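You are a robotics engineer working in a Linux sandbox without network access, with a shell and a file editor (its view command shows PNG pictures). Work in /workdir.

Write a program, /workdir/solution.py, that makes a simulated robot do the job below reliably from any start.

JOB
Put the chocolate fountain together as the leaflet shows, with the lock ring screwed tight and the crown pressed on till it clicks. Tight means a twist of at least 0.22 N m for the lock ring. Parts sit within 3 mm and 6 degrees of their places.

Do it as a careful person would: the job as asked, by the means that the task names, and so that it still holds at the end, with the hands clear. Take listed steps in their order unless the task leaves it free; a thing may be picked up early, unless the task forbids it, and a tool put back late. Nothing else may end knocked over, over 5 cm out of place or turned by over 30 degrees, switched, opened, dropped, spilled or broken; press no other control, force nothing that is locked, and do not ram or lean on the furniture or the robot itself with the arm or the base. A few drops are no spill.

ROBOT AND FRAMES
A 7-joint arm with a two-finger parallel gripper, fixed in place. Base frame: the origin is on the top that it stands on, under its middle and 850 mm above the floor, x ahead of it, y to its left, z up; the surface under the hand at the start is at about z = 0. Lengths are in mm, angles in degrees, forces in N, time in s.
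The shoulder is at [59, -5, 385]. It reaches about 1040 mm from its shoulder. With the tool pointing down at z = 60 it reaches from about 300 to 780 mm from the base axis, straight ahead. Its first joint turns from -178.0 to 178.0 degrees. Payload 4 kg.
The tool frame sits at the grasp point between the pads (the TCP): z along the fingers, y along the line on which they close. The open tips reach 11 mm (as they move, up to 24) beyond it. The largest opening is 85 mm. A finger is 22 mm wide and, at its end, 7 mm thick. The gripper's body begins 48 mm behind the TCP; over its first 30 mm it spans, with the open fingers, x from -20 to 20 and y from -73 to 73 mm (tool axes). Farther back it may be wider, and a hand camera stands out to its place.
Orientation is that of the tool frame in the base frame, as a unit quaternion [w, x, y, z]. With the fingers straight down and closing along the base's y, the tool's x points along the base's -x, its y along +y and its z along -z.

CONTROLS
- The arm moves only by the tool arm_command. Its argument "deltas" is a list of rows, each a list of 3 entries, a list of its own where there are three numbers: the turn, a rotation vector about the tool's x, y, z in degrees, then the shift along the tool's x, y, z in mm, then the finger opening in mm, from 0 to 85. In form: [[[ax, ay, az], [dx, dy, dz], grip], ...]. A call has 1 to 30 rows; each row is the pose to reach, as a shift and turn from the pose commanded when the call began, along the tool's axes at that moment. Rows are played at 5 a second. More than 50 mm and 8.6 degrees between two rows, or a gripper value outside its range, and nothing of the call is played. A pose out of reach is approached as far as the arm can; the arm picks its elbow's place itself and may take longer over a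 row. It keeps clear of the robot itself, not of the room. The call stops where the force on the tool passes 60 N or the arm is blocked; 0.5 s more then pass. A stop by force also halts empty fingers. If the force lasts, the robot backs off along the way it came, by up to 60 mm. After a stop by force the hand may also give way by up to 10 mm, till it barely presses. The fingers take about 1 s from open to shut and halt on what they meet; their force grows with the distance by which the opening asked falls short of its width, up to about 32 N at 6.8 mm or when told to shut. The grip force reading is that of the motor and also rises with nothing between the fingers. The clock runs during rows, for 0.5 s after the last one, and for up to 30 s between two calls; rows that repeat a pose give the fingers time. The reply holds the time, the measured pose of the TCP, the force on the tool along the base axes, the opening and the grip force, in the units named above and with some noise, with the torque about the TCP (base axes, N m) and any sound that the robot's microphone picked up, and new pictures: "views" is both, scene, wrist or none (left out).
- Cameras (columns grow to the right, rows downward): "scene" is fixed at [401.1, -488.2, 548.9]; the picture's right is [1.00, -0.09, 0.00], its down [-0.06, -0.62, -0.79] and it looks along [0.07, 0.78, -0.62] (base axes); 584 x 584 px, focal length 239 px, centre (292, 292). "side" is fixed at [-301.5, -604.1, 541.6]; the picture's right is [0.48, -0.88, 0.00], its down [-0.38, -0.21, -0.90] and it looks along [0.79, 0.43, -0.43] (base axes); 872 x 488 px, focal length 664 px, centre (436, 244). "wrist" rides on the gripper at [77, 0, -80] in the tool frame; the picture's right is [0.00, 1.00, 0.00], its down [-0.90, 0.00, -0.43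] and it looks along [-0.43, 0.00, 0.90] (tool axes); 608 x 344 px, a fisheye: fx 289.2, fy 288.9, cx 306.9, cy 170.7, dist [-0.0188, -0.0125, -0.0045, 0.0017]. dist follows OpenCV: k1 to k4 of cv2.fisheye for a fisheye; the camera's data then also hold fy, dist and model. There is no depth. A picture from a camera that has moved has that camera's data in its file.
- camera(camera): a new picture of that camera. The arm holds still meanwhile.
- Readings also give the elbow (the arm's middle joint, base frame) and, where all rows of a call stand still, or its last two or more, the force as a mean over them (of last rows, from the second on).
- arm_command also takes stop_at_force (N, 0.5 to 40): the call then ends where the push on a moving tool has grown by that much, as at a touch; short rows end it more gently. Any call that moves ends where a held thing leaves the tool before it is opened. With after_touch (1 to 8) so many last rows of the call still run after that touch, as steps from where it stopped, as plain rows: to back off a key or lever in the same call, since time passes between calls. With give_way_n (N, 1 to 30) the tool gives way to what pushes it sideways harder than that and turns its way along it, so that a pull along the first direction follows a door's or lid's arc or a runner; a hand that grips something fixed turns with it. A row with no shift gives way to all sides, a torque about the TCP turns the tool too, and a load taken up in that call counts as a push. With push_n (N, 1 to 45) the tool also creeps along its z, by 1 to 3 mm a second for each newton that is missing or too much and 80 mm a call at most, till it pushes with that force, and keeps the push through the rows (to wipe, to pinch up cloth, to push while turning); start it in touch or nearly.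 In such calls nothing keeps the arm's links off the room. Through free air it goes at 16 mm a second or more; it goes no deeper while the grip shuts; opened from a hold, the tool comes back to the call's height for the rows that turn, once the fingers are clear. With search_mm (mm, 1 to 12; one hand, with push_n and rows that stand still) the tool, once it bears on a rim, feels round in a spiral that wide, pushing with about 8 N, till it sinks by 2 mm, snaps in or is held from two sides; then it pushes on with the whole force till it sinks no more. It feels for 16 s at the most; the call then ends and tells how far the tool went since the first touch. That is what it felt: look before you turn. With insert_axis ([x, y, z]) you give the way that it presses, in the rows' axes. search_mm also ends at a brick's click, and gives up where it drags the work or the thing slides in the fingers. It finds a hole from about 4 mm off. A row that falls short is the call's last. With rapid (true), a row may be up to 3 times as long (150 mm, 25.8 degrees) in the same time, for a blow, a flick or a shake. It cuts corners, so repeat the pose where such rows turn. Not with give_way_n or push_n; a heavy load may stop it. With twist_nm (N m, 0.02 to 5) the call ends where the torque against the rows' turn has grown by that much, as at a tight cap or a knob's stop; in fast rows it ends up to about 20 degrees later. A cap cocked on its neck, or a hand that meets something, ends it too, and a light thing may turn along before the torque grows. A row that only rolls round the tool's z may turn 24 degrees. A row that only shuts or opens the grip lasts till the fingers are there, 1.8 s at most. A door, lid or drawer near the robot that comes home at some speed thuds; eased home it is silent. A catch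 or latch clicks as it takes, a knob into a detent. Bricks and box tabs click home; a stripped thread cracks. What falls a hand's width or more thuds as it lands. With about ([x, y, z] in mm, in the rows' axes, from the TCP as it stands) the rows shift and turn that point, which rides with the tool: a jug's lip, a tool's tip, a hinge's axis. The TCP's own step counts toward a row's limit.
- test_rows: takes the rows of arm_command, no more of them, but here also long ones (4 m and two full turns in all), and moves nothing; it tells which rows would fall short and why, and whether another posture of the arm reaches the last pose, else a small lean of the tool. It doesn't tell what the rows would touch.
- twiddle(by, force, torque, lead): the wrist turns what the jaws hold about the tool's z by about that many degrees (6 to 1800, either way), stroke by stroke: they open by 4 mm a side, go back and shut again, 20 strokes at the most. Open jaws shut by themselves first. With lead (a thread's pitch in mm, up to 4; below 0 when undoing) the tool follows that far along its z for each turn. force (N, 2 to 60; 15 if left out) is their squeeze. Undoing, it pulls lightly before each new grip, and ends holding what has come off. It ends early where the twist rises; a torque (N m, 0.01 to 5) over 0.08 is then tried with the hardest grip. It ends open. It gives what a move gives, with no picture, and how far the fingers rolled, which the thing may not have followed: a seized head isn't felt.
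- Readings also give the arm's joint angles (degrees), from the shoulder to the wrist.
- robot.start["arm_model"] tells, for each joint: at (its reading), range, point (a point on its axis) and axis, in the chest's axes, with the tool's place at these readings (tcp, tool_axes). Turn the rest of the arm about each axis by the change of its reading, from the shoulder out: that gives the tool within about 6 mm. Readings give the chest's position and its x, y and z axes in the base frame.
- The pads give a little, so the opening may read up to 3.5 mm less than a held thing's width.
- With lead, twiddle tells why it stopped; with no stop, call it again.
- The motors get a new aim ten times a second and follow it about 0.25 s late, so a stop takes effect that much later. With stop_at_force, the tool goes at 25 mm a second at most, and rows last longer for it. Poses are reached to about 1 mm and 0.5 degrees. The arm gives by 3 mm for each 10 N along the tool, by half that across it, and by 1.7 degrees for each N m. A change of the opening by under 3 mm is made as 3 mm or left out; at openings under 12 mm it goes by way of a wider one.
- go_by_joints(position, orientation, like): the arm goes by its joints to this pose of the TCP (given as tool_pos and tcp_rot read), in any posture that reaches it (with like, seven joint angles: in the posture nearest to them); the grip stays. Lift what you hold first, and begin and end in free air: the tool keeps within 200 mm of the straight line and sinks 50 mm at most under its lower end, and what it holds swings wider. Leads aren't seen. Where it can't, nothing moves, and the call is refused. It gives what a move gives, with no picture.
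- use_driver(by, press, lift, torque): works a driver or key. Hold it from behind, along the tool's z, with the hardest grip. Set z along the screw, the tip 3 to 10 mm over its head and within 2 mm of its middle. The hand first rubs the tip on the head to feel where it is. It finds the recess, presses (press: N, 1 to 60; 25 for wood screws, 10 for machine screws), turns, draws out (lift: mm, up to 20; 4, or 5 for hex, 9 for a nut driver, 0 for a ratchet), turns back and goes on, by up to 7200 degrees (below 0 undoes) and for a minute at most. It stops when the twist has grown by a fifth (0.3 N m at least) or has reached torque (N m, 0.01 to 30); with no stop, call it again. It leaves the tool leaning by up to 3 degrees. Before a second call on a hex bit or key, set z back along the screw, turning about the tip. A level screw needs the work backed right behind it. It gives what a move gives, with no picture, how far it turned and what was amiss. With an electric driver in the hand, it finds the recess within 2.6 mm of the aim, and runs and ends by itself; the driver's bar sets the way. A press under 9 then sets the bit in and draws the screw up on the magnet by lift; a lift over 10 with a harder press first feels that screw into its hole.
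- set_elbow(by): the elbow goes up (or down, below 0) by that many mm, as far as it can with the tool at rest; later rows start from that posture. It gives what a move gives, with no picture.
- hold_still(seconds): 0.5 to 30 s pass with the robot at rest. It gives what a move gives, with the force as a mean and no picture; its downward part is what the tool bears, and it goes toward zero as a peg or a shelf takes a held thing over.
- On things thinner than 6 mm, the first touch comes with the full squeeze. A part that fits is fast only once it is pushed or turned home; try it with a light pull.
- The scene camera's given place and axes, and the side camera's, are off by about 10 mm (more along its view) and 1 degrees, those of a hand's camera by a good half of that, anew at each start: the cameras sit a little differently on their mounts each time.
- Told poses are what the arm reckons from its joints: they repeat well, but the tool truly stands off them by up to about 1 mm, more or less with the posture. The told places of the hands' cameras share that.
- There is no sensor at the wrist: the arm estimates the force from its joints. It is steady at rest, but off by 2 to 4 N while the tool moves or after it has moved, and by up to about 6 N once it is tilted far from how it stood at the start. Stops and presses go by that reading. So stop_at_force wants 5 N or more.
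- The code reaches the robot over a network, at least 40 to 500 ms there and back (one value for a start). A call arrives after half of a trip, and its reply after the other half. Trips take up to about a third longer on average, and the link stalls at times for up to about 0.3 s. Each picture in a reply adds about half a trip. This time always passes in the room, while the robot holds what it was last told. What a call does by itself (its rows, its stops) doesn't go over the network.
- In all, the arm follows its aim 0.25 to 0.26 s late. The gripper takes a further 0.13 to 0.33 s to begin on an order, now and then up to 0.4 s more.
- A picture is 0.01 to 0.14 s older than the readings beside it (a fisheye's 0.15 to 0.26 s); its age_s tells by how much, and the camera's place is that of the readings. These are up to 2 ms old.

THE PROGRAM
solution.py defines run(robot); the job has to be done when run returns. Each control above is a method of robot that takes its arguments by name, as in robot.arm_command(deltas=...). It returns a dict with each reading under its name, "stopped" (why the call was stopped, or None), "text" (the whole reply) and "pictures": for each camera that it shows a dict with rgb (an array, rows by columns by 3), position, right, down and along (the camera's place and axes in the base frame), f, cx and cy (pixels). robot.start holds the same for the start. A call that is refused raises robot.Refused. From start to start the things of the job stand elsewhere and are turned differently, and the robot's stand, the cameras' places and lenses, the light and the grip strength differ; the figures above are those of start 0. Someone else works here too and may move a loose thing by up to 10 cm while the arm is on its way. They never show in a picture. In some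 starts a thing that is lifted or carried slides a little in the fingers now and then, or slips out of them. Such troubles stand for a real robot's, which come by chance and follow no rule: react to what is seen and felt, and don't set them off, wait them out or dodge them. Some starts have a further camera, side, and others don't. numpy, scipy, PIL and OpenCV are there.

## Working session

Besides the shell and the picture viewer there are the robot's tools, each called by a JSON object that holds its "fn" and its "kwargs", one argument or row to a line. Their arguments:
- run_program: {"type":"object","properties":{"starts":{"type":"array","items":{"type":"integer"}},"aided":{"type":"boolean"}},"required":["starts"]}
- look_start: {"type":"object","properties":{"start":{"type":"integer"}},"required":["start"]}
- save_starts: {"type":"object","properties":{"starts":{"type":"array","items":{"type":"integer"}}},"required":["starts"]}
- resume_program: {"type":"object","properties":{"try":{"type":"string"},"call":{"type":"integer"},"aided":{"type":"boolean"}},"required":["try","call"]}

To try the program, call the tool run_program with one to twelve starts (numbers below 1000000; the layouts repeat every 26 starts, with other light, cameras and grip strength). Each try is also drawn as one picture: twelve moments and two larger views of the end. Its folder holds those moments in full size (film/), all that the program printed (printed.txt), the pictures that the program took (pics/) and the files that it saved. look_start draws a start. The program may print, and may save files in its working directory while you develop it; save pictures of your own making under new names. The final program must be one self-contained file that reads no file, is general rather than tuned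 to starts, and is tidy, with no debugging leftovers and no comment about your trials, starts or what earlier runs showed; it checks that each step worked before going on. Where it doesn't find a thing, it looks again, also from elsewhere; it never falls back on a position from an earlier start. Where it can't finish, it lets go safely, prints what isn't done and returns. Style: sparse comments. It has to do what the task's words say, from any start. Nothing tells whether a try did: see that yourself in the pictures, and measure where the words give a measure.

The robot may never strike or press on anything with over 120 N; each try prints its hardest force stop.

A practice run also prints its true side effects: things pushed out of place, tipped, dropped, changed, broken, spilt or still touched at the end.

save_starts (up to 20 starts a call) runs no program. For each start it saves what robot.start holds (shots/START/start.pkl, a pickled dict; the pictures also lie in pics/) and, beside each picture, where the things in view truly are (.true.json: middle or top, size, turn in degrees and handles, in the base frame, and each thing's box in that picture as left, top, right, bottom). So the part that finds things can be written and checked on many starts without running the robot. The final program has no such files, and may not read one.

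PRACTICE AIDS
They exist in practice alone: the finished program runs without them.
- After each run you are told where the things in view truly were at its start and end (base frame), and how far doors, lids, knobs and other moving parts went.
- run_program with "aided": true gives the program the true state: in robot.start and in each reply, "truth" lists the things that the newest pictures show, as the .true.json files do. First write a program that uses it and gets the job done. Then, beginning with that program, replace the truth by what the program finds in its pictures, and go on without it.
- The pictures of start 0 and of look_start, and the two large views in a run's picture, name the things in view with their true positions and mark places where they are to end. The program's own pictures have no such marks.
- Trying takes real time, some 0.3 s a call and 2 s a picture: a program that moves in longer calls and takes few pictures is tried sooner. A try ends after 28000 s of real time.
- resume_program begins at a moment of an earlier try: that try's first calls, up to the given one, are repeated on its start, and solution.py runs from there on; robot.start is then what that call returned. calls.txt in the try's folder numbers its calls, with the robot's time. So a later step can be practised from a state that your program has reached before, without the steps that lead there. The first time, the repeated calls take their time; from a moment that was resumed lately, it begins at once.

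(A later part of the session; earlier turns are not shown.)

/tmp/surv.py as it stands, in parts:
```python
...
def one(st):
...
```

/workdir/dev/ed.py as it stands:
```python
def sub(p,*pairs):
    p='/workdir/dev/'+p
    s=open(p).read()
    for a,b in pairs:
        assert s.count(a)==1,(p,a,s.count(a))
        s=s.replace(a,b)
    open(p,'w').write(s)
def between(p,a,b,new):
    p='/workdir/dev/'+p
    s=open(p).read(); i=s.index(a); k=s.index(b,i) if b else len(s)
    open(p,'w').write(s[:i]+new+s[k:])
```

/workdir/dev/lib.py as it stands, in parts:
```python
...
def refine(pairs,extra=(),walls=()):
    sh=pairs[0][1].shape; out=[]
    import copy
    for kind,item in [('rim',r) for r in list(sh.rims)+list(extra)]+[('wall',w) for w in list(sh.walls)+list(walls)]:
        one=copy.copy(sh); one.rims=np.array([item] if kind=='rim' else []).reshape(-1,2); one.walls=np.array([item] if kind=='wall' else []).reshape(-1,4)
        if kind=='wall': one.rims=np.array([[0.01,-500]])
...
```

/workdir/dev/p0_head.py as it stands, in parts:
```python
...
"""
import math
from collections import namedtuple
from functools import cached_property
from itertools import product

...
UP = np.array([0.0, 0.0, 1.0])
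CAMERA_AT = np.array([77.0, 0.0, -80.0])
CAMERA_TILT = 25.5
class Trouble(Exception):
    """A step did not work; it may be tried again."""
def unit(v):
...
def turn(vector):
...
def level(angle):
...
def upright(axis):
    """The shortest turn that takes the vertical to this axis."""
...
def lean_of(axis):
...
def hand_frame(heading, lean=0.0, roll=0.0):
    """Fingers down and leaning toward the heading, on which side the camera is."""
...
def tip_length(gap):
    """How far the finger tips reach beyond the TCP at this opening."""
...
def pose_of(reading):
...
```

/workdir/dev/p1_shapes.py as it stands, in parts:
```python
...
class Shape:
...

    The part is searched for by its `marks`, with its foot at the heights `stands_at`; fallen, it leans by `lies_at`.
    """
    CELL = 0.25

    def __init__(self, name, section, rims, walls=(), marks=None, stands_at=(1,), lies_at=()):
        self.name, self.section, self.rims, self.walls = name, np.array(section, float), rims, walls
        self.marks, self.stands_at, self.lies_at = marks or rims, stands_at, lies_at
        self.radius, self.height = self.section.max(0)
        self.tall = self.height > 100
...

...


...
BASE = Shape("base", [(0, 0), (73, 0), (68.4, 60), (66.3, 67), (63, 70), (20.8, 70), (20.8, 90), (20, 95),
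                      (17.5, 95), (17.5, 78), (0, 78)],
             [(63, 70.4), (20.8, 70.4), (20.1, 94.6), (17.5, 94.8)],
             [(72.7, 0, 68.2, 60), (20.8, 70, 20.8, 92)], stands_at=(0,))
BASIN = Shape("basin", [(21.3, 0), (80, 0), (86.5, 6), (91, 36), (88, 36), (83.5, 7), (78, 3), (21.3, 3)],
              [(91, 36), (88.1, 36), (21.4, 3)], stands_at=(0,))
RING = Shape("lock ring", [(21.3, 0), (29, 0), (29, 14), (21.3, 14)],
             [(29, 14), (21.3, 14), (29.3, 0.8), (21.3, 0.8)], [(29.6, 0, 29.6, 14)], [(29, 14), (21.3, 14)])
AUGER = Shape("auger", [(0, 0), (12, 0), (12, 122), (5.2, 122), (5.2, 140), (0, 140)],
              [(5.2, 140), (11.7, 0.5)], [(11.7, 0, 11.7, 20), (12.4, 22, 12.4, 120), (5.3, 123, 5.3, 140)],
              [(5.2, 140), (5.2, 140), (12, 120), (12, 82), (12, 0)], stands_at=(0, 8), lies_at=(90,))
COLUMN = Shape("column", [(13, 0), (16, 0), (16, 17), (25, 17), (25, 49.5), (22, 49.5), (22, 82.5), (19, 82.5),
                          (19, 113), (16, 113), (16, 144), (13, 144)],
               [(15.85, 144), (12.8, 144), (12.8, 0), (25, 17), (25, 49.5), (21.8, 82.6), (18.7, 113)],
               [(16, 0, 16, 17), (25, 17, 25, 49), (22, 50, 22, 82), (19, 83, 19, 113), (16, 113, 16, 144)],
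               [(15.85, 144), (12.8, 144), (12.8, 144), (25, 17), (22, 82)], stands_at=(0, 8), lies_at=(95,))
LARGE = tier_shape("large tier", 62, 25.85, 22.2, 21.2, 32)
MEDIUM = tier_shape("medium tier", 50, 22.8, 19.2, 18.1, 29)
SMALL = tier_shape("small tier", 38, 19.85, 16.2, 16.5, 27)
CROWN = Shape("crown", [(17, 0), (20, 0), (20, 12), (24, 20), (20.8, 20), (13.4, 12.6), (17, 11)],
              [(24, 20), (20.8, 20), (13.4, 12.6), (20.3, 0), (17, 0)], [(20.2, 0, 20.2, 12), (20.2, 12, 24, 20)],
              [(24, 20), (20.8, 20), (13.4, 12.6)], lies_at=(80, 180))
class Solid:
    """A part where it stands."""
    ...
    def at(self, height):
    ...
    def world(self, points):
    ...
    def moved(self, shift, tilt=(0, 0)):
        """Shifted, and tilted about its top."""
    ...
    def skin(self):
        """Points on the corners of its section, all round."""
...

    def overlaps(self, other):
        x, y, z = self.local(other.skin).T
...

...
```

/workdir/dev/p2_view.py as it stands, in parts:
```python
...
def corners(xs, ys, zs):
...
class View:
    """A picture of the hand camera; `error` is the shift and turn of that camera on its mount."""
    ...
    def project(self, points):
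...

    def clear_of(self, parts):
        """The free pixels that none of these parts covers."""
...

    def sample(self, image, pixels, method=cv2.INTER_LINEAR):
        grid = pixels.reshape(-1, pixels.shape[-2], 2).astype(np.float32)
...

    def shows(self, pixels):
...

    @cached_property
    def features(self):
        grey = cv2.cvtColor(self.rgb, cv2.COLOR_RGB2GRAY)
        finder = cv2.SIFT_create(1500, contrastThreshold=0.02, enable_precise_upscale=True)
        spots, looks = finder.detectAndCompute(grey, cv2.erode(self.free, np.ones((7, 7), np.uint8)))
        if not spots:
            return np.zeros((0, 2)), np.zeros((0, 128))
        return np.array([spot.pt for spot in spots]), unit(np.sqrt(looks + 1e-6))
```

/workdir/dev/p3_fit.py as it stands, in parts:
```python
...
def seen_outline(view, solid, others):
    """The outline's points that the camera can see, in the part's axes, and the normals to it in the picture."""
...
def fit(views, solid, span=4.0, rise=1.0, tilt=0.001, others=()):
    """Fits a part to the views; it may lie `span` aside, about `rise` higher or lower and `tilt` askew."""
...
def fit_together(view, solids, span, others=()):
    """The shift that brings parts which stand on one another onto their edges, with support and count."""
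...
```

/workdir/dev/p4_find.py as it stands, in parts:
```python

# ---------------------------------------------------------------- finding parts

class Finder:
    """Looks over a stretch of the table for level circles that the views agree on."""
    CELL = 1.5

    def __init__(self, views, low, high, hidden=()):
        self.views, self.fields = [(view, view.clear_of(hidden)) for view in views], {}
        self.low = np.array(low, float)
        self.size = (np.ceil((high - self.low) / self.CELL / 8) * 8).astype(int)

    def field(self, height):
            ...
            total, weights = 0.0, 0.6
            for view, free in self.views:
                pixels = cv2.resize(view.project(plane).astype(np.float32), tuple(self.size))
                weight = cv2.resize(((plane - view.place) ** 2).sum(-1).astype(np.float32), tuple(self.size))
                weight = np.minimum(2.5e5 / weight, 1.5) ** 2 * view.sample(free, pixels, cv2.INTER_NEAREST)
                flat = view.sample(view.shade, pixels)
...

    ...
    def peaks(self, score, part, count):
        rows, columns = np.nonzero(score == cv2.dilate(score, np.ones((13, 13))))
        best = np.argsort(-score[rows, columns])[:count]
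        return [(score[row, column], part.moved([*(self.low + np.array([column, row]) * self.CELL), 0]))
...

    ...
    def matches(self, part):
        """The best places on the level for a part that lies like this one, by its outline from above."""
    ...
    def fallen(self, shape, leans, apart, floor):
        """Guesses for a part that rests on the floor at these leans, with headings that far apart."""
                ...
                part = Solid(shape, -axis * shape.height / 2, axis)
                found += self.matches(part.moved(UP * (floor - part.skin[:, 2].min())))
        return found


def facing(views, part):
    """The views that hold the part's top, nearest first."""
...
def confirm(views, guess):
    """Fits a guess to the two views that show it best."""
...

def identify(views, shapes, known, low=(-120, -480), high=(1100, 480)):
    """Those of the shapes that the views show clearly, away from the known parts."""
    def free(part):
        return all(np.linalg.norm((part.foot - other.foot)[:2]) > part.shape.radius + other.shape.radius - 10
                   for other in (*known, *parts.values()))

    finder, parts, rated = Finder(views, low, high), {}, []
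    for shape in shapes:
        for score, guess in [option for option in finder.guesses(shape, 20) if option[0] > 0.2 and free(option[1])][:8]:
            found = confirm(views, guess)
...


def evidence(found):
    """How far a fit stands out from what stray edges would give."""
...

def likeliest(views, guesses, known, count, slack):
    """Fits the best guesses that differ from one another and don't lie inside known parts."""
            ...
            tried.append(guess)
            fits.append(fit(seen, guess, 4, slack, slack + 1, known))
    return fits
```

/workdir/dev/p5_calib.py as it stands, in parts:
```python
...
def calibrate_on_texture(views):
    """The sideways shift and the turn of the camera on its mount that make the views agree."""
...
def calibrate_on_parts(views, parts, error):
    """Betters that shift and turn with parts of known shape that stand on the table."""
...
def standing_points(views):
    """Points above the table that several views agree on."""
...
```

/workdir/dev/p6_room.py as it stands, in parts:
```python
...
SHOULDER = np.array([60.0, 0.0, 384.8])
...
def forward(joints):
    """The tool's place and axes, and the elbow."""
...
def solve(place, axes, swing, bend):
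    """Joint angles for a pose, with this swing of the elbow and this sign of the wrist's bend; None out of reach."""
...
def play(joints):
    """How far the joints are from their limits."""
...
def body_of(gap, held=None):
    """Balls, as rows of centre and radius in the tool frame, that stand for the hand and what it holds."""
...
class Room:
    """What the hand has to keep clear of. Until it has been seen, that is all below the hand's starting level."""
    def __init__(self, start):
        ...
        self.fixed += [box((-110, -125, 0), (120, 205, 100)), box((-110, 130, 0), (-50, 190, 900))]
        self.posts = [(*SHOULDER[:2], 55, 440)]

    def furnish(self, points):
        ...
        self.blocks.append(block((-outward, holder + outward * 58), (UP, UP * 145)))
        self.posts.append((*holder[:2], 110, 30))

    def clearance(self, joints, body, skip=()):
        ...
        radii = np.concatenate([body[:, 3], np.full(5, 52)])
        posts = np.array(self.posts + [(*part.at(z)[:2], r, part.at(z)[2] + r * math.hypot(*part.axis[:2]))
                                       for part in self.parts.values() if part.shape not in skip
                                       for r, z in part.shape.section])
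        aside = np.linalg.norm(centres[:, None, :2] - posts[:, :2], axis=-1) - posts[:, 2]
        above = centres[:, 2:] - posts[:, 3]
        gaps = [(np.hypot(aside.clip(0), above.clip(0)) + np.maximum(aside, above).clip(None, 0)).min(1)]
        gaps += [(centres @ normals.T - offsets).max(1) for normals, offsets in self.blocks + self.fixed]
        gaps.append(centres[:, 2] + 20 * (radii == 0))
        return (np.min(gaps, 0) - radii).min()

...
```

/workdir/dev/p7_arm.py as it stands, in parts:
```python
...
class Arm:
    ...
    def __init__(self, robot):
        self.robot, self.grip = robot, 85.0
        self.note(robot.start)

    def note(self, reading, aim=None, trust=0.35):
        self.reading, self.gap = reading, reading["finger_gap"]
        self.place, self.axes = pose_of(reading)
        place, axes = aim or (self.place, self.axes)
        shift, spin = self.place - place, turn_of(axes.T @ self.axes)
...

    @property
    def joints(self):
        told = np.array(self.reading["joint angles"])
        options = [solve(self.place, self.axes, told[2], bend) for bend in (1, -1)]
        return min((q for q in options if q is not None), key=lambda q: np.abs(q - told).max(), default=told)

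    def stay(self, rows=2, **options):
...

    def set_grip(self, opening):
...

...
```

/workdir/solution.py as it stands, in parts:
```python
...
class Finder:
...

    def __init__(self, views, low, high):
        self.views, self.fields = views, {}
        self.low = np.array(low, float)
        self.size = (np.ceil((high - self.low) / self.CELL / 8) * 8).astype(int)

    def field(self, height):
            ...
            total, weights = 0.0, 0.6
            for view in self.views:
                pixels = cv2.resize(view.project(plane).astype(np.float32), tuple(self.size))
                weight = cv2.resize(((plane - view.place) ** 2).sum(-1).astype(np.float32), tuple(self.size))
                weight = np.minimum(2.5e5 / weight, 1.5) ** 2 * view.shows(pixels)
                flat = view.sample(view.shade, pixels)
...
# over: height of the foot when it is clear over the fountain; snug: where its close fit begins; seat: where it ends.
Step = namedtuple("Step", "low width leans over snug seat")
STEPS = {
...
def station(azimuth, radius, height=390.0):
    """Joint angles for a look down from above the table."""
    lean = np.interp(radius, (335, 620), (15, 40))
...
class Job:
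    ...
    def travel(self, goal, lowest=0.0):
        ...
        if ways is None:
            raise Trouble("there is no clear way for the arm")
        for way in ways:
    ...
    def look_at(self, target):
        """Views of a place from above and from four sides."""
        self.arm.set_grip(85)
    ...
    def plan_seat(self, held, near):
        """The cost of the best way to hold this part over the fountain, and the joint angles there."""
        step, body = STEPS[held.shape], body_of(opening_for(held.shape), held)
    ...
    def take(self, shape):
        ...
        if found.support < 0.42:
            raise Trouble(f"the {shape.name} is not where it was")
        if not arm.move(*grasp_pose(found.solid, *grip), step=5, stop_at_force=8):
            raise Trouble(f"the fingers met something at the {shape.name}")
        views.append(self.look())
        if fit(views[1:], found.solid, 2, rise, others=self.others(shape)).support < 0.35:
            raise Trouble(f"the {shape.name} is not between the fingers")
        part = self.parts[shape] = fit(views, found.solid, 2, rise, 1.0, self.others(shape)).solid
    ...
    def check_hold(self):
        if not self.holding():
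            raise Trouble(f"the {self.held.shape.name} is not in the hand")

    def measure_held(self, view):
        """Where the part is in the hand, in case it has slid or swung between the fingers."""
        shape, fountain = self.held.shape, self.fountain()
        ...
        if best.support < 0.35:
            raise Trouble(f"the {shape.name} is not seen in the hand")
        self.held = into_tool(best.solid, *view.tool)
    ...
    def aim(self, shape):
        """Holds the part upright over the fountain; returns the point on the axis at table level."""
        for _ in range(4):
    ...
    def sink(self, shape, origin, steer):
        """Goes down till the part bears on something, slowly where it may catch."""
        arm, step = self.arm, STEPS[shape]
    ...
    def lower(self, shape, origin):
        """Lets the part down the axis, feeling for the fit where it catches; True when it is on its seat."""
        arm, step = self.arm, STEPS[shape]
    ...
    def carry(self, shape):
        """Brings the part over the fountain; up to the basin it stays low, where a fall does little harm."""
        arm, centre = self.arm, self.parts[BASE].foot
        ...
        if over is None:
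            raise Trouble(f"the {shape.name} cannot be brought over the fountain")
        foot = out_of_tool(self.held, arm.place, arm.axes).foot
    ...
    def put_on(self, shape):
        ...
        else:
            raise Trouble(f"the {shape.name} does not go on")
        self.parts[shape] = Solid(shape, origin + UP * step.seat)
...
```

```bash
cd /workdir/dev; cp -r /workdir/dev /tmp/dev_before_recovery; cat > /tmp/e.py <<'E'
exec(open('/workdir/dev/ed.py').read())
sub('p0_head.py',("import math\n","import copy\nimport math\n"))
sub('p1_shapes.py',
("stands_at=(1,), lies_at=()):","stands_at=(1,), lies_at=(), bowl=math.inf):"),
("        self.marks, self.stands_at, self.lies_at = marks or rims, stands_at, lies_at\n",
 "        self.marks, self.stands_at, self.lies_at, self.bowl = marks or rims, stands_at, lies_at, bowl\n"),
("fallen, it leans by `lies_at`.\n","fallen, it leans by `lies_at`.\n    Within the radius `bowl` it is open from above.\n"),
("(21.4, 3)], stands_at=(0,))","(21.4, 3)], stands_at=(0,), bowl=82)"),
("[(29, 14), (21.3, 14)])","[(29, 14), (21.3, 14)],\n             lies_at=(90,))"),
("(12, 0), (12, 122),","(12, 0), (12, 30), (12, 60), (12, 90), (12, 122),"))
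between('p2_view.py',"    def clear_of(","    def sample(","")
sub('p4_find.py',
("""    def __init__(self, views, low, high, hidden=()):
        self.views, self.fields = [(view, view.clear_of(hidden)) for view in views], {}
""","""    def __init__(self, views, low, high):
        self.views, self.fields = views, {}
"""),
("            for view, free in self.views:\n","            for view in self.views:\n"),
("** 2 * view.sample(free, pixels, cv2.INTER_NEAREST)","** 2 * view.shows(pixels)"),
("    CELL = 1.5\n","    CELL, BORDER = 1.5, 72\n"),
('"""Looks over a stretch of the table for level circles that the views agree on."""','"""Looks over a stretch of the table for outlines that the views agree on."""'),
("""        self.low = np.array(low, float)
        self.size = (np.ceil((high - self.low) / self.CELL / 8) * 8).astype(int)
""","""        self.low = np.subtract(low, self.BORDER)
        self.size = (np.ceil((np.add(high, self.BORDER) - self.low) / self.CELL / 8) * 8).astype(int)
"""),
("""        rows, columns = np.nonzero(score == cv2.dilate(score, np.ones((13, 13))))
""","""        edge = int(self.BORDER / self.CELL)
        rows, columns = np.add(np.nonzero((score == cv2.dilate(score, np.ones((13, 13))))[edge:-edge, edge:-edge]), edge)
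"""),
("def identify(views, shapes, known, low=(-120, -480), high=(1100, 480)):","def identify(views, shapes):"),
('"""Those of the shapes that the views show clearly, away from the known parts."""','"""Those of the shapes that the views show clearly, standing on the table."""'),
("for other in (*known, *parts.values()))","for other in parts.values())"),
("Finder(views, low, high), {}, []","Finder(views, *TABLE), {}, []"),
(" if option[0] > 0.2 and free(option[1])][:8]:"," if option[0] > 0.2][:8]:"),
("# ---------------------------------------------------------------- finding parts\n","# ---------------------------------------------------------------- finding parts\n\nTABLE = (-50, -420), (1030, 420)\n\n"))
between('p4_find.py',"def likeliest(",None,'''def without(view, parts, whole):
    """The view with these parts blanked out, or only their outlines."""
    rest = copy.copy(view)
    rest.free = view.free.copy()
    for part in parts:
        if not whole:
            points, _ = seen_outline(view, part, [other for other in parts if other is not part])
            for pixel in view.project(part.world(points)).round().astype(int).tolist():
                cv2.circle(rest.free, pixel, 2, 0, -1)
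        elif ((part.skin - view.place) @ view.axes[:, 2]).min() > 20:
            cv2.fillConvexPoly(rest.free, cv2.convexHull(view.project(part.skin).round().astype(np.int32)), 0)
    return rest


def try_guesses(views, guesses, known, count, slack):
    """Fits the best guesses that differ from one another and don't lie inside known parts."""
    tried, fits = [], []
    for _, guess in sorted(guesses, key=lambda option: -option[0]):
        repeated = any(np.linalg.norm(guess.middle - old.middle) < 8 and guess.axis @ old.axis > 0.98 for old in tried)
        seen = facing(views, guess)[:6] if len(tried) < count and not repeated else ()
        if seen and not any(part.overlaps(guess) for part in known):
            tried.append(guess)
            fits.append(fit(seen, guess, 4, slack, slack + 1, known))
    return fits


def on_table(views, shape, known, area, askew):
    """Fits of a part that stands or lies on the table or, if askew, leans on something there."""
    views = [without(view, known, True) for view in views]
    finder = Finder(views, *area)
    fits = try_guesses(views, finder.guesses(shape, 6), known, 8, 1)
    fits += try_guesses(views, finder.fallen(shape, shape.lies_at, 5, 1), known, 60, 2)
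    if askew:
        fits += try_guesses(views, finder.fallen(shape, range(10, 180, 10), 10, 1), known, 30, 4)
    return fits


def on_fountain(views, shape, known, base, heights):
    """Fits of a part that hangs on the fountain's axis at about these heights, or lies in the basin."""
    views = [without(view, known, False) for view in views]
    finder = Finder(views, base.foot[:2] - 100, base.foot[:2] + 100)
    askew = [guess for floor in (72, 82, 92) for guess in finder.fallen(shape, range(0, 181, 10), 10, floor)]
    return (try_guesses(views, [(1, Solid(shape, base.at(height))) for height in heights], known, 20, 3)
            + try_guesses(views, askew, known, 40, 5))
''')
sub('p6_room.py',
("self.posts = [(*SHOULDER[:2], 55, 440)]","self.posts = [(*SHOULDER[:2], -55, 55, 440)]"),
("self.posts.append((*holder[:2], 110, 30))","self.posts.append((*holder[:2], -110, 110, 30))"),
("""        posts = np.array(self.posts + [(*part.at(z)[:2], r, part.at(z)[2] + r * math.hypot(*part.axis[:2]))
                                       for part in self.parts.values() if part.shape not in skip
                                       for r, z in part.shape.section])
        aside = np.linalg.norm(centres[:, None, :2] - posts[:, :2], axis=-1) - posts[:, 2]
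        above = centres[:, 2:] - posts[:, 3]
""","""        posts = np.array(self.posts + [post for part in self.parts.values() if part.shape not in skip
                                       for post in part.posts])
        distance = np.linalg.norm(centres[:, None, :2] - posts[:, :2], axis=-1)
        aside, above = np.maximum(posts[:, 2] - distance, distance - posts[:, 3]), centres[:, 2:] - posts[:, 4]
"""),
("        gaps.append(centres[:, 2] + 20 * (radii == 0))\n","        gaps.append(np.where(radii > 0, centres[:, 2], 10 * (centres[:, 2] - 1.5)))\n"))
sub('p1_shapes.py',
("    def overlaps(self, other):",'''    @cached_property
    def posts(self):
        """Upright tubes that cover it, as x, y, inner and outer radius, and top."""
        bowl, slope = self.shape.bowl, math.hypot(*self.axis[:2])
        return [(*self.at(z)[:2], bowl if r > bowl else -r, r, self.at(z)[2] + r * slope) for r, z in self.shape.section]

    def overlaps(self, other):'''),
("""    @cached_property
    def posts""","""    @property
    def bottom(self):
        return self.skin[:, 2].min()

    @cached_property
    def posts"""))
sub('p4_find.py',("part.skin[:, 2].min()","part.bottom"))
sub('p7_arm.py',
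("        self.robot, self.grip = robot, 85.0\n","        self.robot, self.grip, self.clicked = robot, 85.0, False\n"),
("        self.place, self.axes = pose_of(reading)\n        place, axes = aim","        self.clicked |= \"snap\" in reading.get(\"text\", \"\")\n        self.place, self.axes = pose_of(reading)\n        place, axes = aim"))
E
python3 /tmp/e.py
cat > p8_job.py <<'E'


# ---------------------------------------------------------------- grips

# low: height of the finger tips on the part; width: what they close on; leans: of the hand, the best first;
# over: height of the foot when it is clear over the fountain; snug: where its close fit begins; seat: where it ends.
Step = namedtuple("Step", "low width leans over snug seat")
STEPS = {
    BASIN: Step(11, 4, (0, 15, 30), 112, 95, 70),
    RING: Step(3, 58, (0, 12, 25), 106, 95, 82),
    AUGER: Step(97, 24, (0, 15, 27, 58), 116, 96, 78),
    COLUMN: Step(115.5, 32, (15, 0, 58, 27), 230, 200, 78),
    LARGE: Step(22.7, 51.7, (45,), 226, 142, 109.3),
    MEDIUM: Step(19.6, 45.6, (45, 35, 25), 226, 176, 145.3),
    SMALL: Step(18, 39.7, (45, 35, 25), 250, 209, 177.8),
    CROWN: Step(3, 48, (0, 12, 25, 38), 232, 222, 213),
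}
RING_HOME, CROWN_HOME = 73.0, 212.0
WALL_FLARE = 8.5
LIFT = 55.0
CROSSING = 24.0

# pad: the middle of the pads; axes: the tool's, both in the part's frame; turning: it serves only to right the part.
Grip = namedtuple("Grip", "pad axes width opening turning")


def pad_depth(lean):
    return 11 * (abs(math.sin(math.radians(lean))) + abs(math.cos(math.radians(lean))))


def grip_across(shape, lean, turning=False):
    step = STEPS[shape]
    return Grip(UP * (step.low + pad_depth(lean)), hand_frame(0, lean), step.width, min(85.0, step.width + 26), turning)


def grips_for(part):
    """The ways to hold a part, each with its rank."""
    shape, step = part.shape, STEPS[part.shape]
    for rank, lean in enumerate(step.leans):
        if shape is not BASIN:
            yield rank, grip_across(shape, lean)
        for side in (1, -1) if shape is BASIN else ():
            height = step.low + pad_depth(lean)
            pad = np.array([0, side * (84.1 + height * math.tan(math.radians(WALL_FLARE))), height])
            yield rank, Grip(pad, turn([-side * WALL_FLARE, 0, 0]) @ hand_frame(0, lean), step.width, 30, False)
    if shape is BASIN or lean_of(part.axis) < 30:
        return
    if shape in (LARGE, MEDIUM, SMALL):
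        for side, lean in product((1, -1), (0, 20, -20)):
            pad = np.array([0, side * (shape.radius - 3.8), 4.6])
            yield 20 + abs(lean) / 10, Grip(pad, turn([-side * 135, 0, 0]) @ hand_frame(0, lean), 6.6, 20, True)
        return
    for rank, lean in enumerate((80, 70, 58)):
        yield rank, grip_across(shape, lean, shape is RING)
    for lean in (135, 145, -125) if shape is CROWN else ():
        yield 20, Grip(UP * (12 - pad_depth(lean)), hand_frame(0, lean), 40, 70, True)


def grasp_pose(part, grip, heading):
    """The tool's place and axes for a grip, raised if the closed fingers would reach the part's floor."""
    spin = part.axes @ turn(UP * heading)
    axes, tip = spin @ grip.axes, tip_length(grip.width)
    place = part.foot + spin @ grip.pad - axes[:, 2] * (tip - 11)
    tips = corners((-11, 11), (-grip.width / 2 - 7, grip.width / 2 + 7), (tip,)) @ axes[2] + place[2]
    return place + UP * np.clip(part.bottom + 2 - tips.min(), 0, 6), axes


def into_tool(part, place, axes):
    return Solid(part.shape, (part.foot - place) @ axes, part.axis @ axes)


def out_of_tool(held, place, axes):
    return Solid(held.shape, place + axes @ held.foot, axes @ held.axis)


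def pose_for(held, foot, axes, axis=UP):
    """The tool's pose, with axes near these, that has the held part's foot there and its axis along that one."""
    frame = upright(axis)
    axes = frame @ upright(axes @ held.axis @ frame).T @ frame.T @ axes
    return foot - axes @ held.foot, axes


def away(axes):
    """The steepest way up in the plane of the pads."""
    return unit(UP - axes[:, 1] * axes[2, 1])


def beside(joints, shift):
    """Joint angles in the same posture with the tool shifted."""
    place, axes, _ = forward(joints)
    return solve(place + shift, axes, joints[2], np.sign(joints[5]))


def cheapest(options):
    return min(options, key=lambda option: option[0], default=(math.inf, None))


# ---------------------------------------------------------------- the job

def station(azimuth, radius):
    """Joint angles for a look down from above the table."""
    lean = np.interp(radius, (335, 620), (15, 40))
    return solve(SHOULDER * [1, 1, 0] + level(azimuth) * radius + UP * 390, hand_frame(azimuth, lean), 0, 1)


def outward(part):
    """The heading from the robot to a part."""
    return math.degrees(math.atan2(part.foot[1], part.foot[0] - SHOULDER[0]))


class Job:
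    def __init__(self, robot):
        self.robot, self.arm, self.room = robot, Arm(robot), Room(robot.start)
        self.parts = self.room.parts
        self.built = [BASE]
        self.error = np.zeros(6)
        self.grip = self.held = self.last_seen = None
        self.homes = {}

    # ---- getting about and looking

    def travel(self, goal, lowest=0.0):
        skip = (self.held.shape,) if self.held else ()
        ways = goal is not None and self.room.route(self.arm.joints, goal, body_of(self.arm.gap, self.held), skip, lowest)
        if not ways:
            raise Trouble("there is no clear way for the arm")
        for way in ways:
            self.arm.follow(way)

    def look(self):
        return View(self.arm.stay(1, views="wrist"), self.error)

    def look_from(self, stations):
        self.arm.set_grip(85)
        views = []
        for joints in stations:
            self.travel(joints, 200)
            views.append(self.look())
        return views

    def look_at(self, target):
        """Views of a place from above and from four sides."""
        views = []
        for side in [UP] + [unit(UP + 0.6 * level(azimuth)) for azimuth in range(45, 360, 90)]:
            eye = target + side * (370 - target[2]) / side[2]
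            frames = [upright(side) @ hand_frame(heading, CAMERA_TILT) for heading in range(0, 360, 30)]
            _, joints = cheapest(self.room.posture(eye - axes @ CAMERA_AT, axes, (), body_of(85), near=self.arm.joints)
                                 for axes in frames)
            with suppress(Trouble):
                views += self.look_from([joints])
        return views

    def look_round(self, aside=0.0):
        views = []
        for joints in ([station(azimuth + aside, 335 + 3 * abs(aside)) for azimuth in range(-80, 81, 32)]
                       + [station(azimuth + aside, 620 + 3 * aside) for azimuth in range(40, -41, -20)]):
            with suppress(Trouble):
                views += self.look_from([joints])
        return views

    def survey(self):
        shapes, views = [BASE, *STEPS], []
        for aside in (0, 10, -10):
            views += self.look_round(aside)
            self.error = calibrate_on_texture(views)
            for wanted in ((BASE, BASIN), shapes):
                found = identify(views, wanted)
                low = [part for shape, part in found.items() if not shape.tall]
                self.error = calibrate_on_parts(views, low, self.error)
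            if len(found) == len(shapes):
                break
        else:
            raise Trouble("the " + " and the ".join(shape.name for shape in shapes if shape not in found) + " cannot be found")
        self.parts.update({shape: confirm(views, part).solid for shape, part in found.items()})
        self.homes = {shape: self.parts[shape].foot for shape in STEPS if not shape.tall}
        self.room.furnish(standing_points(views))
        base = self.parts[BASE]
        close = self.look_from([solve(base.at(200), hand_frame(outward(base) + spin), 0, 1) for spin in (0, 120, -120)])
        self.error = calibrate_on_parts(views + close, low, self.error)
        self.parts[BASE] = fit(close, base, 6, 0.3).solid

    def locate(self, views, shape, area, askew):
        """Fits of a part within the area that lie apart from one another, the most convincing first."""
        known, base, step = list(self.parts.values()), self.parts[BASE], STEPS[shape]
        fits = on_table(views, shape, known, area, askew)
        if np.linalg.norm(np.clip(base.foot[:2], *area) - base.foot[:2]) < 40 and max(map(evidence, fits), default=0) < 7:
            fits += on_fountain(views, shape, known, base, np.arange(step.seat, step.over, 9))
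        best = []
        for found in sorted(fits, key=evidence, reverse=True):
            if evidence(found) > 1 and all(np.linalg.norm(found.solid.middle - b.solid.middle) > 50 for b in best):
                best.append(found)
        return best

    def search(self, shape):
        """Finds a part that is not where it was, however it lies."""
        last = self.last_seen * [1, 1, 0] + UP * min(self.last_seen[2], 60)
        near, views = (last[:2] - 280, last[:2] + 280), self.look_at(last)
        for area, askew in ((near, False), (TABLE, False), (near, True)):
            views += self.look_round() if area is TABLE else []
            for guess in self.locate(views, shape, area, askew)[:3]:
                there = guess.solid.middle
                closer = self.locate(self.look_at(there), shape, (there[:2] - 50, there[:2] + 50), True)
                if closer and evidence(closer[0]) > 2.5:
                    self.parts[shape] = closer[0].solid
                    return
        raise Trouble(f"the {shape.name} cannot be found")

    def fountain(self):
        return [self.parts[shape] for shape in self.built]

    def others(self, shape):
        return [part for part in self.parts.values() if part.shape is not shape
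                and np.linalg.norm((part.foot - self.arm.place)[:2]) < 250]

    def shift_fountain(self, by):
        for shape in self.built:
            self.parts[shape] = self.parts[shape].moved(by)

    def measure_fountain(self, view, others=()):
        """Follows small shifts of the fountain; False if it is not where it was."""
        shift, support, count = fit_together(view, self.fountain(), 6, others)
        if support > 0.33 and count > (130 if BASIN in self.built else 25):
            self.shift_fountain(shift)
        return support > 0.33 or count <= 25

    def find_fountain(self):
        """Looks for the fountain past the part in the hand."""
        arm, widest = self.arm, self.parts[BASIN if BASIN in self.built else BASE]
        above, axes = widest.foot * [1, 1, 0] + UP * max(260, arm.place[2] + 30), arm.axes
        body, views = body_of(arm.gap, self.held), []
        for azimuth in range(0, 360, 60):
            _, joints = self.room.posture(above + level(azimuth) * 110, axes, (), body, (self.held.shape,), arm.joints)
            if joints is not None:
                self.travel(joints, above[2])
                views.append(without(self.look(), [out_of_tool(self.held, arm.place, arm.axes)], True))
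        finder = Finder(views, above[:2] - 130, above[:2] + 130)
        guesses = finder.matches(widest.moved(-widest.foot * [1, 1, 0])) if views else []
        found = max(try_guesses(views, guesses, (), 3, 0), key=evidence, default=None)
        if found is None or evidence(found) < 2.5:
            raise Trouble("the fountain cannot be found")
        self.shift_fountain(found.solid.foot - widest.foot)

    # ---- choosing the grip

    def plan_seat(self, held, opening, near):
        """The cost of the best way to hold this part over the fountain, and the joint angles there."""
        step, body = STEPS[held.shape], body_of(opening, held)
        seat, rise = self.parts[BASE].at(step.seat), step.over + CROSSING - step.seat
        poses = [pose_for(held, seat, turn(UP * spin) @ forward(near)[1]) for spin in range(0, 360, 20)]
        cost, joints = cheapest(self.room.posture(*pose, (rise / 2, rise + 5), body, (held.shape, *self.built), near)
                                for pose in poses)
        return cost, None if joints is None else beside(joints, UP * rise)

    def plan_rest(self, held, opening, near):
        """The same for setting it down where a part stood, as nearly upright as the grip allows."""
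        body = body_of(opening, held)
        spots = [home for shape, home in self.homes.items() if shape is held.shape or shape in self.built]
        for lean in (0, 45, 52, 59, 78):
            options = []
            for spot, heading in product(spots, range(0, 360, 30)):
                axes = turn(UP * heading) @ upright(turn(unit(np.cross(held.axis, [1e-6, 0, -1])) * lean) @ held.axis).T
                part = out_of_tool(held, np.zeros(3), axes)
                place = [*(spot - part.middle)[:2], 4 - part.bottom]
                options.append(self.room.posture(place, axes, (LIFT, 2 * LIFT), body, (held.shape,), near))
            cost, joints = cheapest(options)
            if joints is not None:
                return cost + 3 * lean, beside(joints, UP * LIFT)
        return math.inf, None

    def plan_grasp(self, part):
        """The best grip, the part as the hand will then hold it, and the joint angles above it."""
        best = math.inf, None
        slope = math.degrees(math.atan2(part.axis[1], part.axis[0]))
        for rank, grip in grips_for(part):
            body, options = body_of(grip.opening), []
            for heading in range(0, 360, 15):
                place, axes = grasp_pose(part, grip, slope + heading)
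                if axes[2, 2] < -0.4 and abs(axes[2, 1]) < 0.8:
                    cost, joints = self.room.posture(place, axes, (LIFT, 2.5 * LIFT), body, (part.shape,))
                    if joints is not None:
                        options.append((cost + 4 * rank, joints, into_tool(part, place, axes), away(axes)))
            for cost, joints, held, up in sorted(options, key=lambda option: option[0])[:1 if grip.turning else 3]:
                above = beside(joints, up * LIFT)
                if cost < best[0] and play(above) > 0:
                    cost += (self.plan_rest if grip.turning else self.plan_seat)(held, grip.opening, joints)[0]
                    best = cheapest([best, (cost, (grip, held, above))])
        if best[1] is None:
            raise Trouble(f"the {part.shape.name} cannot be reached")
        return best[1]

    # ---- taking a part

    def take(self, shape):
        arm, part = self.arm, self.parts[shape]
        self.grip, held, above = self.plan_grasp(part)
        self.travel(above, 200)
        arm.set_grip(self.grip.opening)
        standing = lean_of(part.axis) < 5 and not self.over_fountain(part)
        rise, doubt = 0.3 if shape.tall and standing else 1.0, 0.0 if standing else 0.1
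        views = [self.look()]
        found = fit(views, part, 7 if standing else 3, rise, 1.0, self.others(shape))
        if found.support < 0.42 - doubt:
            raise Trouble(f"the {shape.name} is not where it was")
        if not arm.move(*pose_for(held, found.solid.foot, arm.aim[1], found.solid.axis), step=5, stop_at_force=8):
            raise Trouble(f"the fingers met something at the {shape.name}")
        views.append(self.look())
        if fit(views[1:], found.solid, 2, rise, others=self.others(shape)).support < 0.35 - doubt:
            raise Trouble(f"the {shape.name} is not between the fingers")
        part = self.parts[shape] = fit(views, found.solid, 2, rise, 1.0, self.others(shape)).solid
        place, axes = pose_for(held, part.foot, arm.aim[1], part.axis)
        if np.linalg.norm(place - arm.aim[0]) > 0.8:
            arm.move(place, axes)
        arm.set_grip(max(0, self.grip.width - 10))
        arm.stay()
        self.held = into_tool(part, arm.place, arm.axes)
        self.check_hold()
        lift = STEPS[shape].over + 8 - part.bottom if self.over_fountain(part) else 45 if shape.tall else 28
        if arm.shift(UP * 12, step=4, stop_at_force=20):
            arm.shift(UP * lift, step=12)
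        self.check_hold()

    def over_fountain(self, part):
        return np.linalg.norm((part.middle - self.parts[BASE].foot)[:2]) < BASIN.radius and part.middle[2] > BASE.height / 2

    def holding(self):
        return self.held is not None and abs(self.arm.gap - self.grip.width + 0.5) < 3.5

    def check_hold(self):
        if not self.holding():
            raise Trouble(f"the {self.held.shape.name} is not in the hand")

    def measure_held(self, view):
        """Where the part is in the hand, in case it has slid or swung between the fingers."""
        shape, fountain = self.held.shape, self.fountain()
        pinch = UP * (tip_length(self.arm.gap) - 11)
        span = 6 if shape is BASIN else 1.2 if shape.tall else 2
        best = fit([view], out_of_tool(self.held, *view.tool), span, 0.7, 0.4, fountain)
        rating = best.support + 0.07
        for swing in (0, 2.5, -2.5, 5, -5, 8, -8, 12, -12, 17, -17, 23, -23):
            spin = turn([0, swing, 0])
            guess = out_of_tool(Solid(shape, pinch + spin @ (self.held.foot - pinch), spin @ self.held.axis), *view.tool)
            for slide in (0, 4, 8, 12, 16, -4, -8) if rating < 0.85 - 0.02 * abs(swing) or rating < 0.55 else ():
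                found = fit([view], guess.moved(-UP * slide), span, 1.5, 1.0, fountain)
                worth = found.support - 0.002 * abs(slide) - 0.003 * abs(swing)
                if worth > rating:
                    best, rating = found, worth
        if best.support < 0.35:
            raise Trouble(f"the {shape.name} is not seen in the hand")
        self.held = into_tool(best.solid, *view.tool)
        return best.solid

    # ---- putting it on

    def carry(self, shape):
        """Brings the part over the fountain; up to the basin it stays low, where a fall does little harm."""
        arm, centre = self.arm, self.parts[BASE].foot
        _, over = self.plan_seat(self.held, self.grip.opening, arm.joints)
        if over is None:
            raise Trouble(f"the {shape.name} cannot be brought over the fountain")
        foot = out_of_tool(self.held, arm.place, arm.axes).foot
        back, body = (foot - centre) * [1, 1, 0], body_of(arm.gap, self.held)
        distances = np.arange(BASIN.radius + shape.radius + 24, np.linalg.norm(back) - 20, 30) if shape is not BASIN else ()
        for distance, aside, share in product(distances, (0, 20, -20, 40, -40), (1, 0.7, 0.35, 0)):
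            joints = arm.joints + (over - arm.joints) * share
            goal = centre + turn(UP * aside) @ unit(back) * distance + UP * foot[2]
            short = solve(*pose_for(self.held, goal, forward(joints)[1]), joints[2], np.sign(joints[5]))
            if play(short) > 0 and self.room.clearance(short, body, (shape,)) > 21:
                ways = self.room.route(arm.joints, short, body, (shape,), highest=arm.place[2] + 45, arches=())
                if ways:
                    for way in ways:
                        arm.follow(way)
                    break
        self.travel(over, forward(over)[0][2] if shape is BASIN else 0)

    def aim(self, shape):
        """Holds the part upright over the fountain; returns the point on the axis at table level."""
        sure = False
        for _ in range(5):
            self.check_hold()
            view = self.look()
            part = self.measure_held(view)
            if not self.measure_fountain(view, [part]) and not sure:
                self.find_fountain()
                self.carry(shape)
                sure = True
                continue
            origin = self.parts[BASE].foot.copy()
            if COLUMN in self.built:
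                origin[:2] = fit([view], self.parts[COLUMN], 1.5, 0.3, 0.1, [part]).solid.at(COLUMN.height)[:2]
            goal = origin + UP * STEPS[shape].over
            self.arm.move(*pose_for(self.held, goal, self.arm.aim[1]), step=10)
            if np.linalg.norm(part.foot - goal) < 3 and lean_of(part.axis) < 1.5:
                break
        return origin

    def held_height(self, origin):
        return out_of_tool(self.held, self.arm.place, self.arm.axes).foot[2] - origin[2]

    def sink(self, shape, origin, steer):
        """Goes down till the part bears on something, slowly where it may catch."""
        arm, step = self.arm, STEPS[shape]
        for height, pace in ((step.snug + 9, 5), (step.snug + 3, 2), (step.snug - 4, 1.2),
                             (step.seat + 14, 4), (step.seat + 3, 2), (step.seat - 9, 1)):
            drop = self.held_height(origin) - height
            if drop > 1:
                pose = (pose_for(self.held, origin + UP * height, arm.aim[1]) if steer and height > step.snug
                        else (arm.aim[0] - UP * drop,))
                if not arm.move(*pose, step=pace, stop_at_force=6):
                    break
        self.check_hold()

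    def lower(self, shape, origin):
        """Lets the part down the axis, feeling for the fit where it catches; True when it is on its seat."""
        arm, step = self.arm, STEPS[shape]
        home = step.seat + (13 if shape.tall else 2.5)
        for searches in range(3):
            self.sink(shape, origin, searches == 0)
            if self.held_height(origin) > home:
                self.measure_held(self.look())
            if self.held_height(origin) < home:
                return True
            if searches < 2:
                arm.stay(search_mm=3, push_n=8, insert_axis=(-UP @ arm.axes).tolist())
        return False

    def put_on(self, shape):
        arm, step = self.arm, STEPS[shape]
        self.carry(shape)
        for _ in range(3):
            origin = self.aim(shape)
            if self.lower(shape, origin):
                break
            arm.shift(UP * (step.over + 3 - self.held_height(origin)), step=10)
        else:
            raise Trouble(f"the {shape.name} does not go on")
        arm.set_grip(self.grip.opening)
        self.held = None
        arm.shift(UP * (step.over - step.seat + 10))
        self.parts[shape] = Solid(shape, origin + UP * step.seat)
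        self.check_seat(shape, step.seat)

    def seated(self, part, height):
        offset = part.middle - self.parts[BASE].at(height + part.shape.height / 2)
        return np.linalg.norm(offset[:2]) < 4.5 and abs(offset[2]) < 2.8 and lean_of(part.axis) < 4.5

    def check_seat(self, shape, height):
        view, below = self.look(), [part for part in self.fountain() if part.shape is not shape]
        self.measure_fountain(view, [] if shape in self.built else [self.parts[shape]])
        found = fit([view], Solid(shape, self.parts[BASE].at(height)), 3, 2.0, 1.5, below)
        if found.support < 0.36 or found.count < 40 or not self.seated(found.solid, height):
            raise Trouble(f"the {shape.name} is not seen on its seat")

    # ---- when a part goes astray

    def put_down(self):
        """Sets the held part on the table."""
        arm = self.arm
        self.travel(self.plan_rest(self.held, self.grip.opening, arm.joints)[1], arm.place[2] + 40)
        arm.shift(-UP * (LIFT - 18), step=8, stop_at_force=8)
        arm.shift(-UP * out_of_tool(self.held, arm.place, arm.axes).bottom, step=2, stop_at_force=6)
        self.let_go(self.held.shape)

    def let_go(self, shape):
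        """Opens the hand and draws it back; where the part is, then has to be found out."""
        arm, part = self.arm, self.parts.pop(shape)
        self.last_seen = (out_of_tool(self.held, arm.place, arm.axes) if self.held else part).middle
        self.held = None
        if self.grip:
            arm.set_grip(max(arm.grip, self.grip.opening))
            if self.grip.turning:
                arm.shift(-arm.axes[:, 2] * 35, step=3, stop_at_force=15)
        arm.shift(UP * LIFT, step=12, stop_at_force=20)

    def mount(self, shape):
        seat = STEPS[shape].seat
        for _ in range(8):
            if shape not in self.parts:
                self.search(shape)
            try:
                if not self.seated(self.parts[shape], seat):
                    self.take(shape)
                    if self.grip.turning:
                        self.put_down()
                        continue
                    self.put_on(shape)
                self.parts[shape] = Solid(shape, self.parts[BASE].at(seat))
                self.built.append(shape)
                return
            except Trouble as trouble:
                print(f"Once more, as {trouble}.")
                self.free_hand(shape)
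        raise Trouble(f"the {shape.name} does not get onto its seat")

    def free_hand(self, shape):
        if self.holding():
            part = out_of_tool(self.held, self.arm.place, self.arm.axes)
            if self.over_fountain(part) and part.bottom < STEPS[shape].over:
                self.arm.shift(UP * (STEPS[shape].over + CROSSING - part.bottom), step=10, stop_at_force=20)
            with suppress(Trouble):
                self.put_down()
                return
        if self.holding():
            raise Trouble(f"the {shape.name} cannot be set down")
        self.let_go(shape)

    # ---- making it fast

    def screw_ring(self):
        arm, ring = self.arm, self.parts[RING]
        place, axes = grasp_pose(ring, grip_across(RING, 0), outward(ring))
        self.travel(solve(place + UP * 40, axes, 0, 1))
        arm.set_grip(72)
        arm.move(place + UP * 1.5, axes, step=10)
        for _ in range(5):
            if "rose" in arm.note(self.robot.twiddle(by=1300, force=15, torque=0.3, lead=3))["text"] and self.tighten():
                break
        else:
            raise Trouble("the lock ring does not get tight")
        arm.shift(UP * 45)
        self.parts[RING] = Solid(RING, self.parts[BASE].at(RING_HOME))
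        self.check_seat(RING, RING_HOME)

    def tighten(self):
        """A last turn of the ring; True if it took well over the twist that is asked for."""
        arm = self.arm
        arm.grip, idle, twists = arm.gap, arm.reading["torque"][2], []
        arm.set_grip(0)
        arm.stay(3, push_n=12)
        arm.move(arm.aim[0], arm.aim[1] @ turn(UP * 28), spin_step=1, push_n=12, twist_nm=0.5)
        while len(twists) < 2 or len(twists) < 4 and max(twists) < 0.6:
            arm.move(arm.aim[0], arm.aim[1] @ turn(UP * 2.5), spin_step=0.5, push_n=12)
            twists.append(arm.reading["torque"][2] - idle)
        arm.set_grip(72)
        return max(twists) > 0.4

    def press_crown(self):
        arm, crown = self.arm, self.parts[CROWN]
        place, axes = crown.at(CROWN.height + tip_length(38)), hand_frame(outward(crown))
        self.travel(solve(place + UP * 25, axes, 0, 1))
        arm.set_grip(38)
        arm.move(place + UP * 5, axes)
        arm.clicked = False
        for force in (24, 34, 45, 45):
            if not arm.clicked:
                arm.shift(-UP * 10, step=1, stop_at_force=5)
                arm.stay(12, push_n=force)
                arm.move(place + UP * 5, axes, step=3)
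        arm.move(place + UP * 50, axes)
        if not arm.clicked:
            raise Trouble("the crown does not click")
        self.check_seat(CROWN, CROWN_HOME)

    def withdraw(self):
        """Leaves the hand empty and high; a part that it still holds is lowered onto what is below."""
        arm = self.arm
        if self.holding():
            arm.shift(-UP * out_of_tool(self.held, arm.place, arm.axes).bottom, step=4, stop_at_force=6)
            arm.set_grip(self.grip.opening)
        arm.shift(UP * max(0, 360 - arm.place[2]), stop_at_force=20)


def run(robot):
    job = Job(robot)
    steps = [("find the parts", job.survey)]
    for shape in STEPS:
        steps.append((f"put on the {shape.name}", partial(job.mount, shape)))
        steps += [("screw the lock ring tight", job.screw_ring)] * (shape is RING)
    steps.append(("press the crown on", job.press_crown))
    try:
        while steps:
            steps[0][1]()
            del steps[0]
        print("The fountain is put together.")
    except Exception as trouble:
        print(f"Stopped, as {trouble}. Not done: {', '.join(name for name, _ in steps)}.")
    job.withdraw()
E
python3 - <<'E'
exec(open('/workdir/dev/ed.py').read())
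sub('p0_head.py',("from functools import cached_property\n","from contextlib import suppress\nfrom functools import cached_property, partial\n"))
sub('p4_find.py',("fit(seen, guess, 4, slack, slack + 1, known)","fit(seen, guess, 4, slack + 0.3, 1.2 * slack + 0.01, known)"))
E
sed -i 's/identify(views,wanted,())/identify(views,wanted)/' /tmp/surv.py; python3 /tmp/surv.py
```

```text
0 11 ['2.0/0.77', '2.1/0.71', '1.4/0.58', '2.0/0.75', '1.7/0.60', '2.3/0.80', '1.1/0.70', '4.5/0.61', '0.6/0.71'] 16
1 11 ['0.6/0.71', '0.7/0.60', '0.7/0.43', '0.3/0.72', '0.4/0.52', '0.8/0.72', '0.3/0.67', '0.7/0.62', '0.9/0.56'] 16
2 11 ['0.8/0.71', '1.2/0.71', '1.5/0.81', '1.7/0.75', '1.3/0.55', '1.1/0.82', '1.2/0.73', '1.2/0.58', '1.5/0.66'] 15
3 11 ['0.7/0.74', '0.4/0.70', '0.9/0.61', '1.2/0.74', '1.4/0.55', '0.1/0.75', '0.2/0.80', '0.7/0.61', '0.6/0.70'] 20
4 11 ['0.5/0.81', '0.3/0.75', '0.3/0.58', '0.5/0.73', '0.4/0.65', '0.3/0.84', '0.3/0.83', '1.0/0.67', '0.4/0.74'] 15
5 11 ['0.7/0.75', '0.7/0.68', '0.5/0.55', '3.5/0.78', '0.7/0.59', '0.3/0.78', '0.6/0.71', '0.4/0.75', '0.6/0.76'] 15
6 11 ['1.1/0.75', '1.4/0.67', '1.1/0.51', '1.6/0.71', '1.3/0.58', '1.0/0.79', '1.4/0.74', '1.1/0.64', '0.8/0.72'] 15
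7 11 ['1.7/0.77', '0.5/0.74', '1.5/0.56', '0.4/0.76', '1.3/0.50', '1.1/0.83', '1.2/0.76', '1.3/0.64', '1.3/0.71'] 14
8 11 ['2.7/0.73', '1.6/0.63', '1.6/0.46', '2.1/0.76', '1.2/0.55', '0.6/0.75', '1.0/0.69', '1.0/0.70', '0.9/0.59'] 15
9 11 ['0.5/0.66', '0.6/0.57', '0.8/0.74', '0.5/0.73', '0.3/0.50', '0.7/0.73', '1.3/0.74', '1.6/0.51', '0.5/0.54'] 15
10 11 ['0.8/0.77', '1.3/0.73', '1.8/0.54', '1.2/0.75', '0.9/0.61', '1.3/0.83', '1.2/0.77', '1.1/0.70', '0.9/0.78'] 14
11 11 ['2.1/0.71', '1.0/0.61', '1.3/0.58', '0.6/0.71', '1.0/0.52', '1.1/0.73', '1.0/0.75', '0.6/0.70', '0.9/0.64'] 16
12 11 ['0.9/0.76', '0.8/0.71', '1.1/0.77', '1.4/0.76', '1.4/0.61', '0.7/0.75', '0.0/0.80', '1.1/0.64', '0.7/0.75'] 18
13 11 ['0.6/0.71', '0.8/0.67', '0.7/0.64', '0.5/0.70', '0.7/0.58', '0.6/0.79', '0.3/0.74', '0.2/0.78', '0.7/0.70'] 16
14 11 ['1.1/0.78', '0.5/0.68', '0.9/0.65', '0.7/0.65', '0.4/0.59', '0.3/0.78', '0.7/0.72', '0.9/0.78', '1.0/0.69'] 14
```

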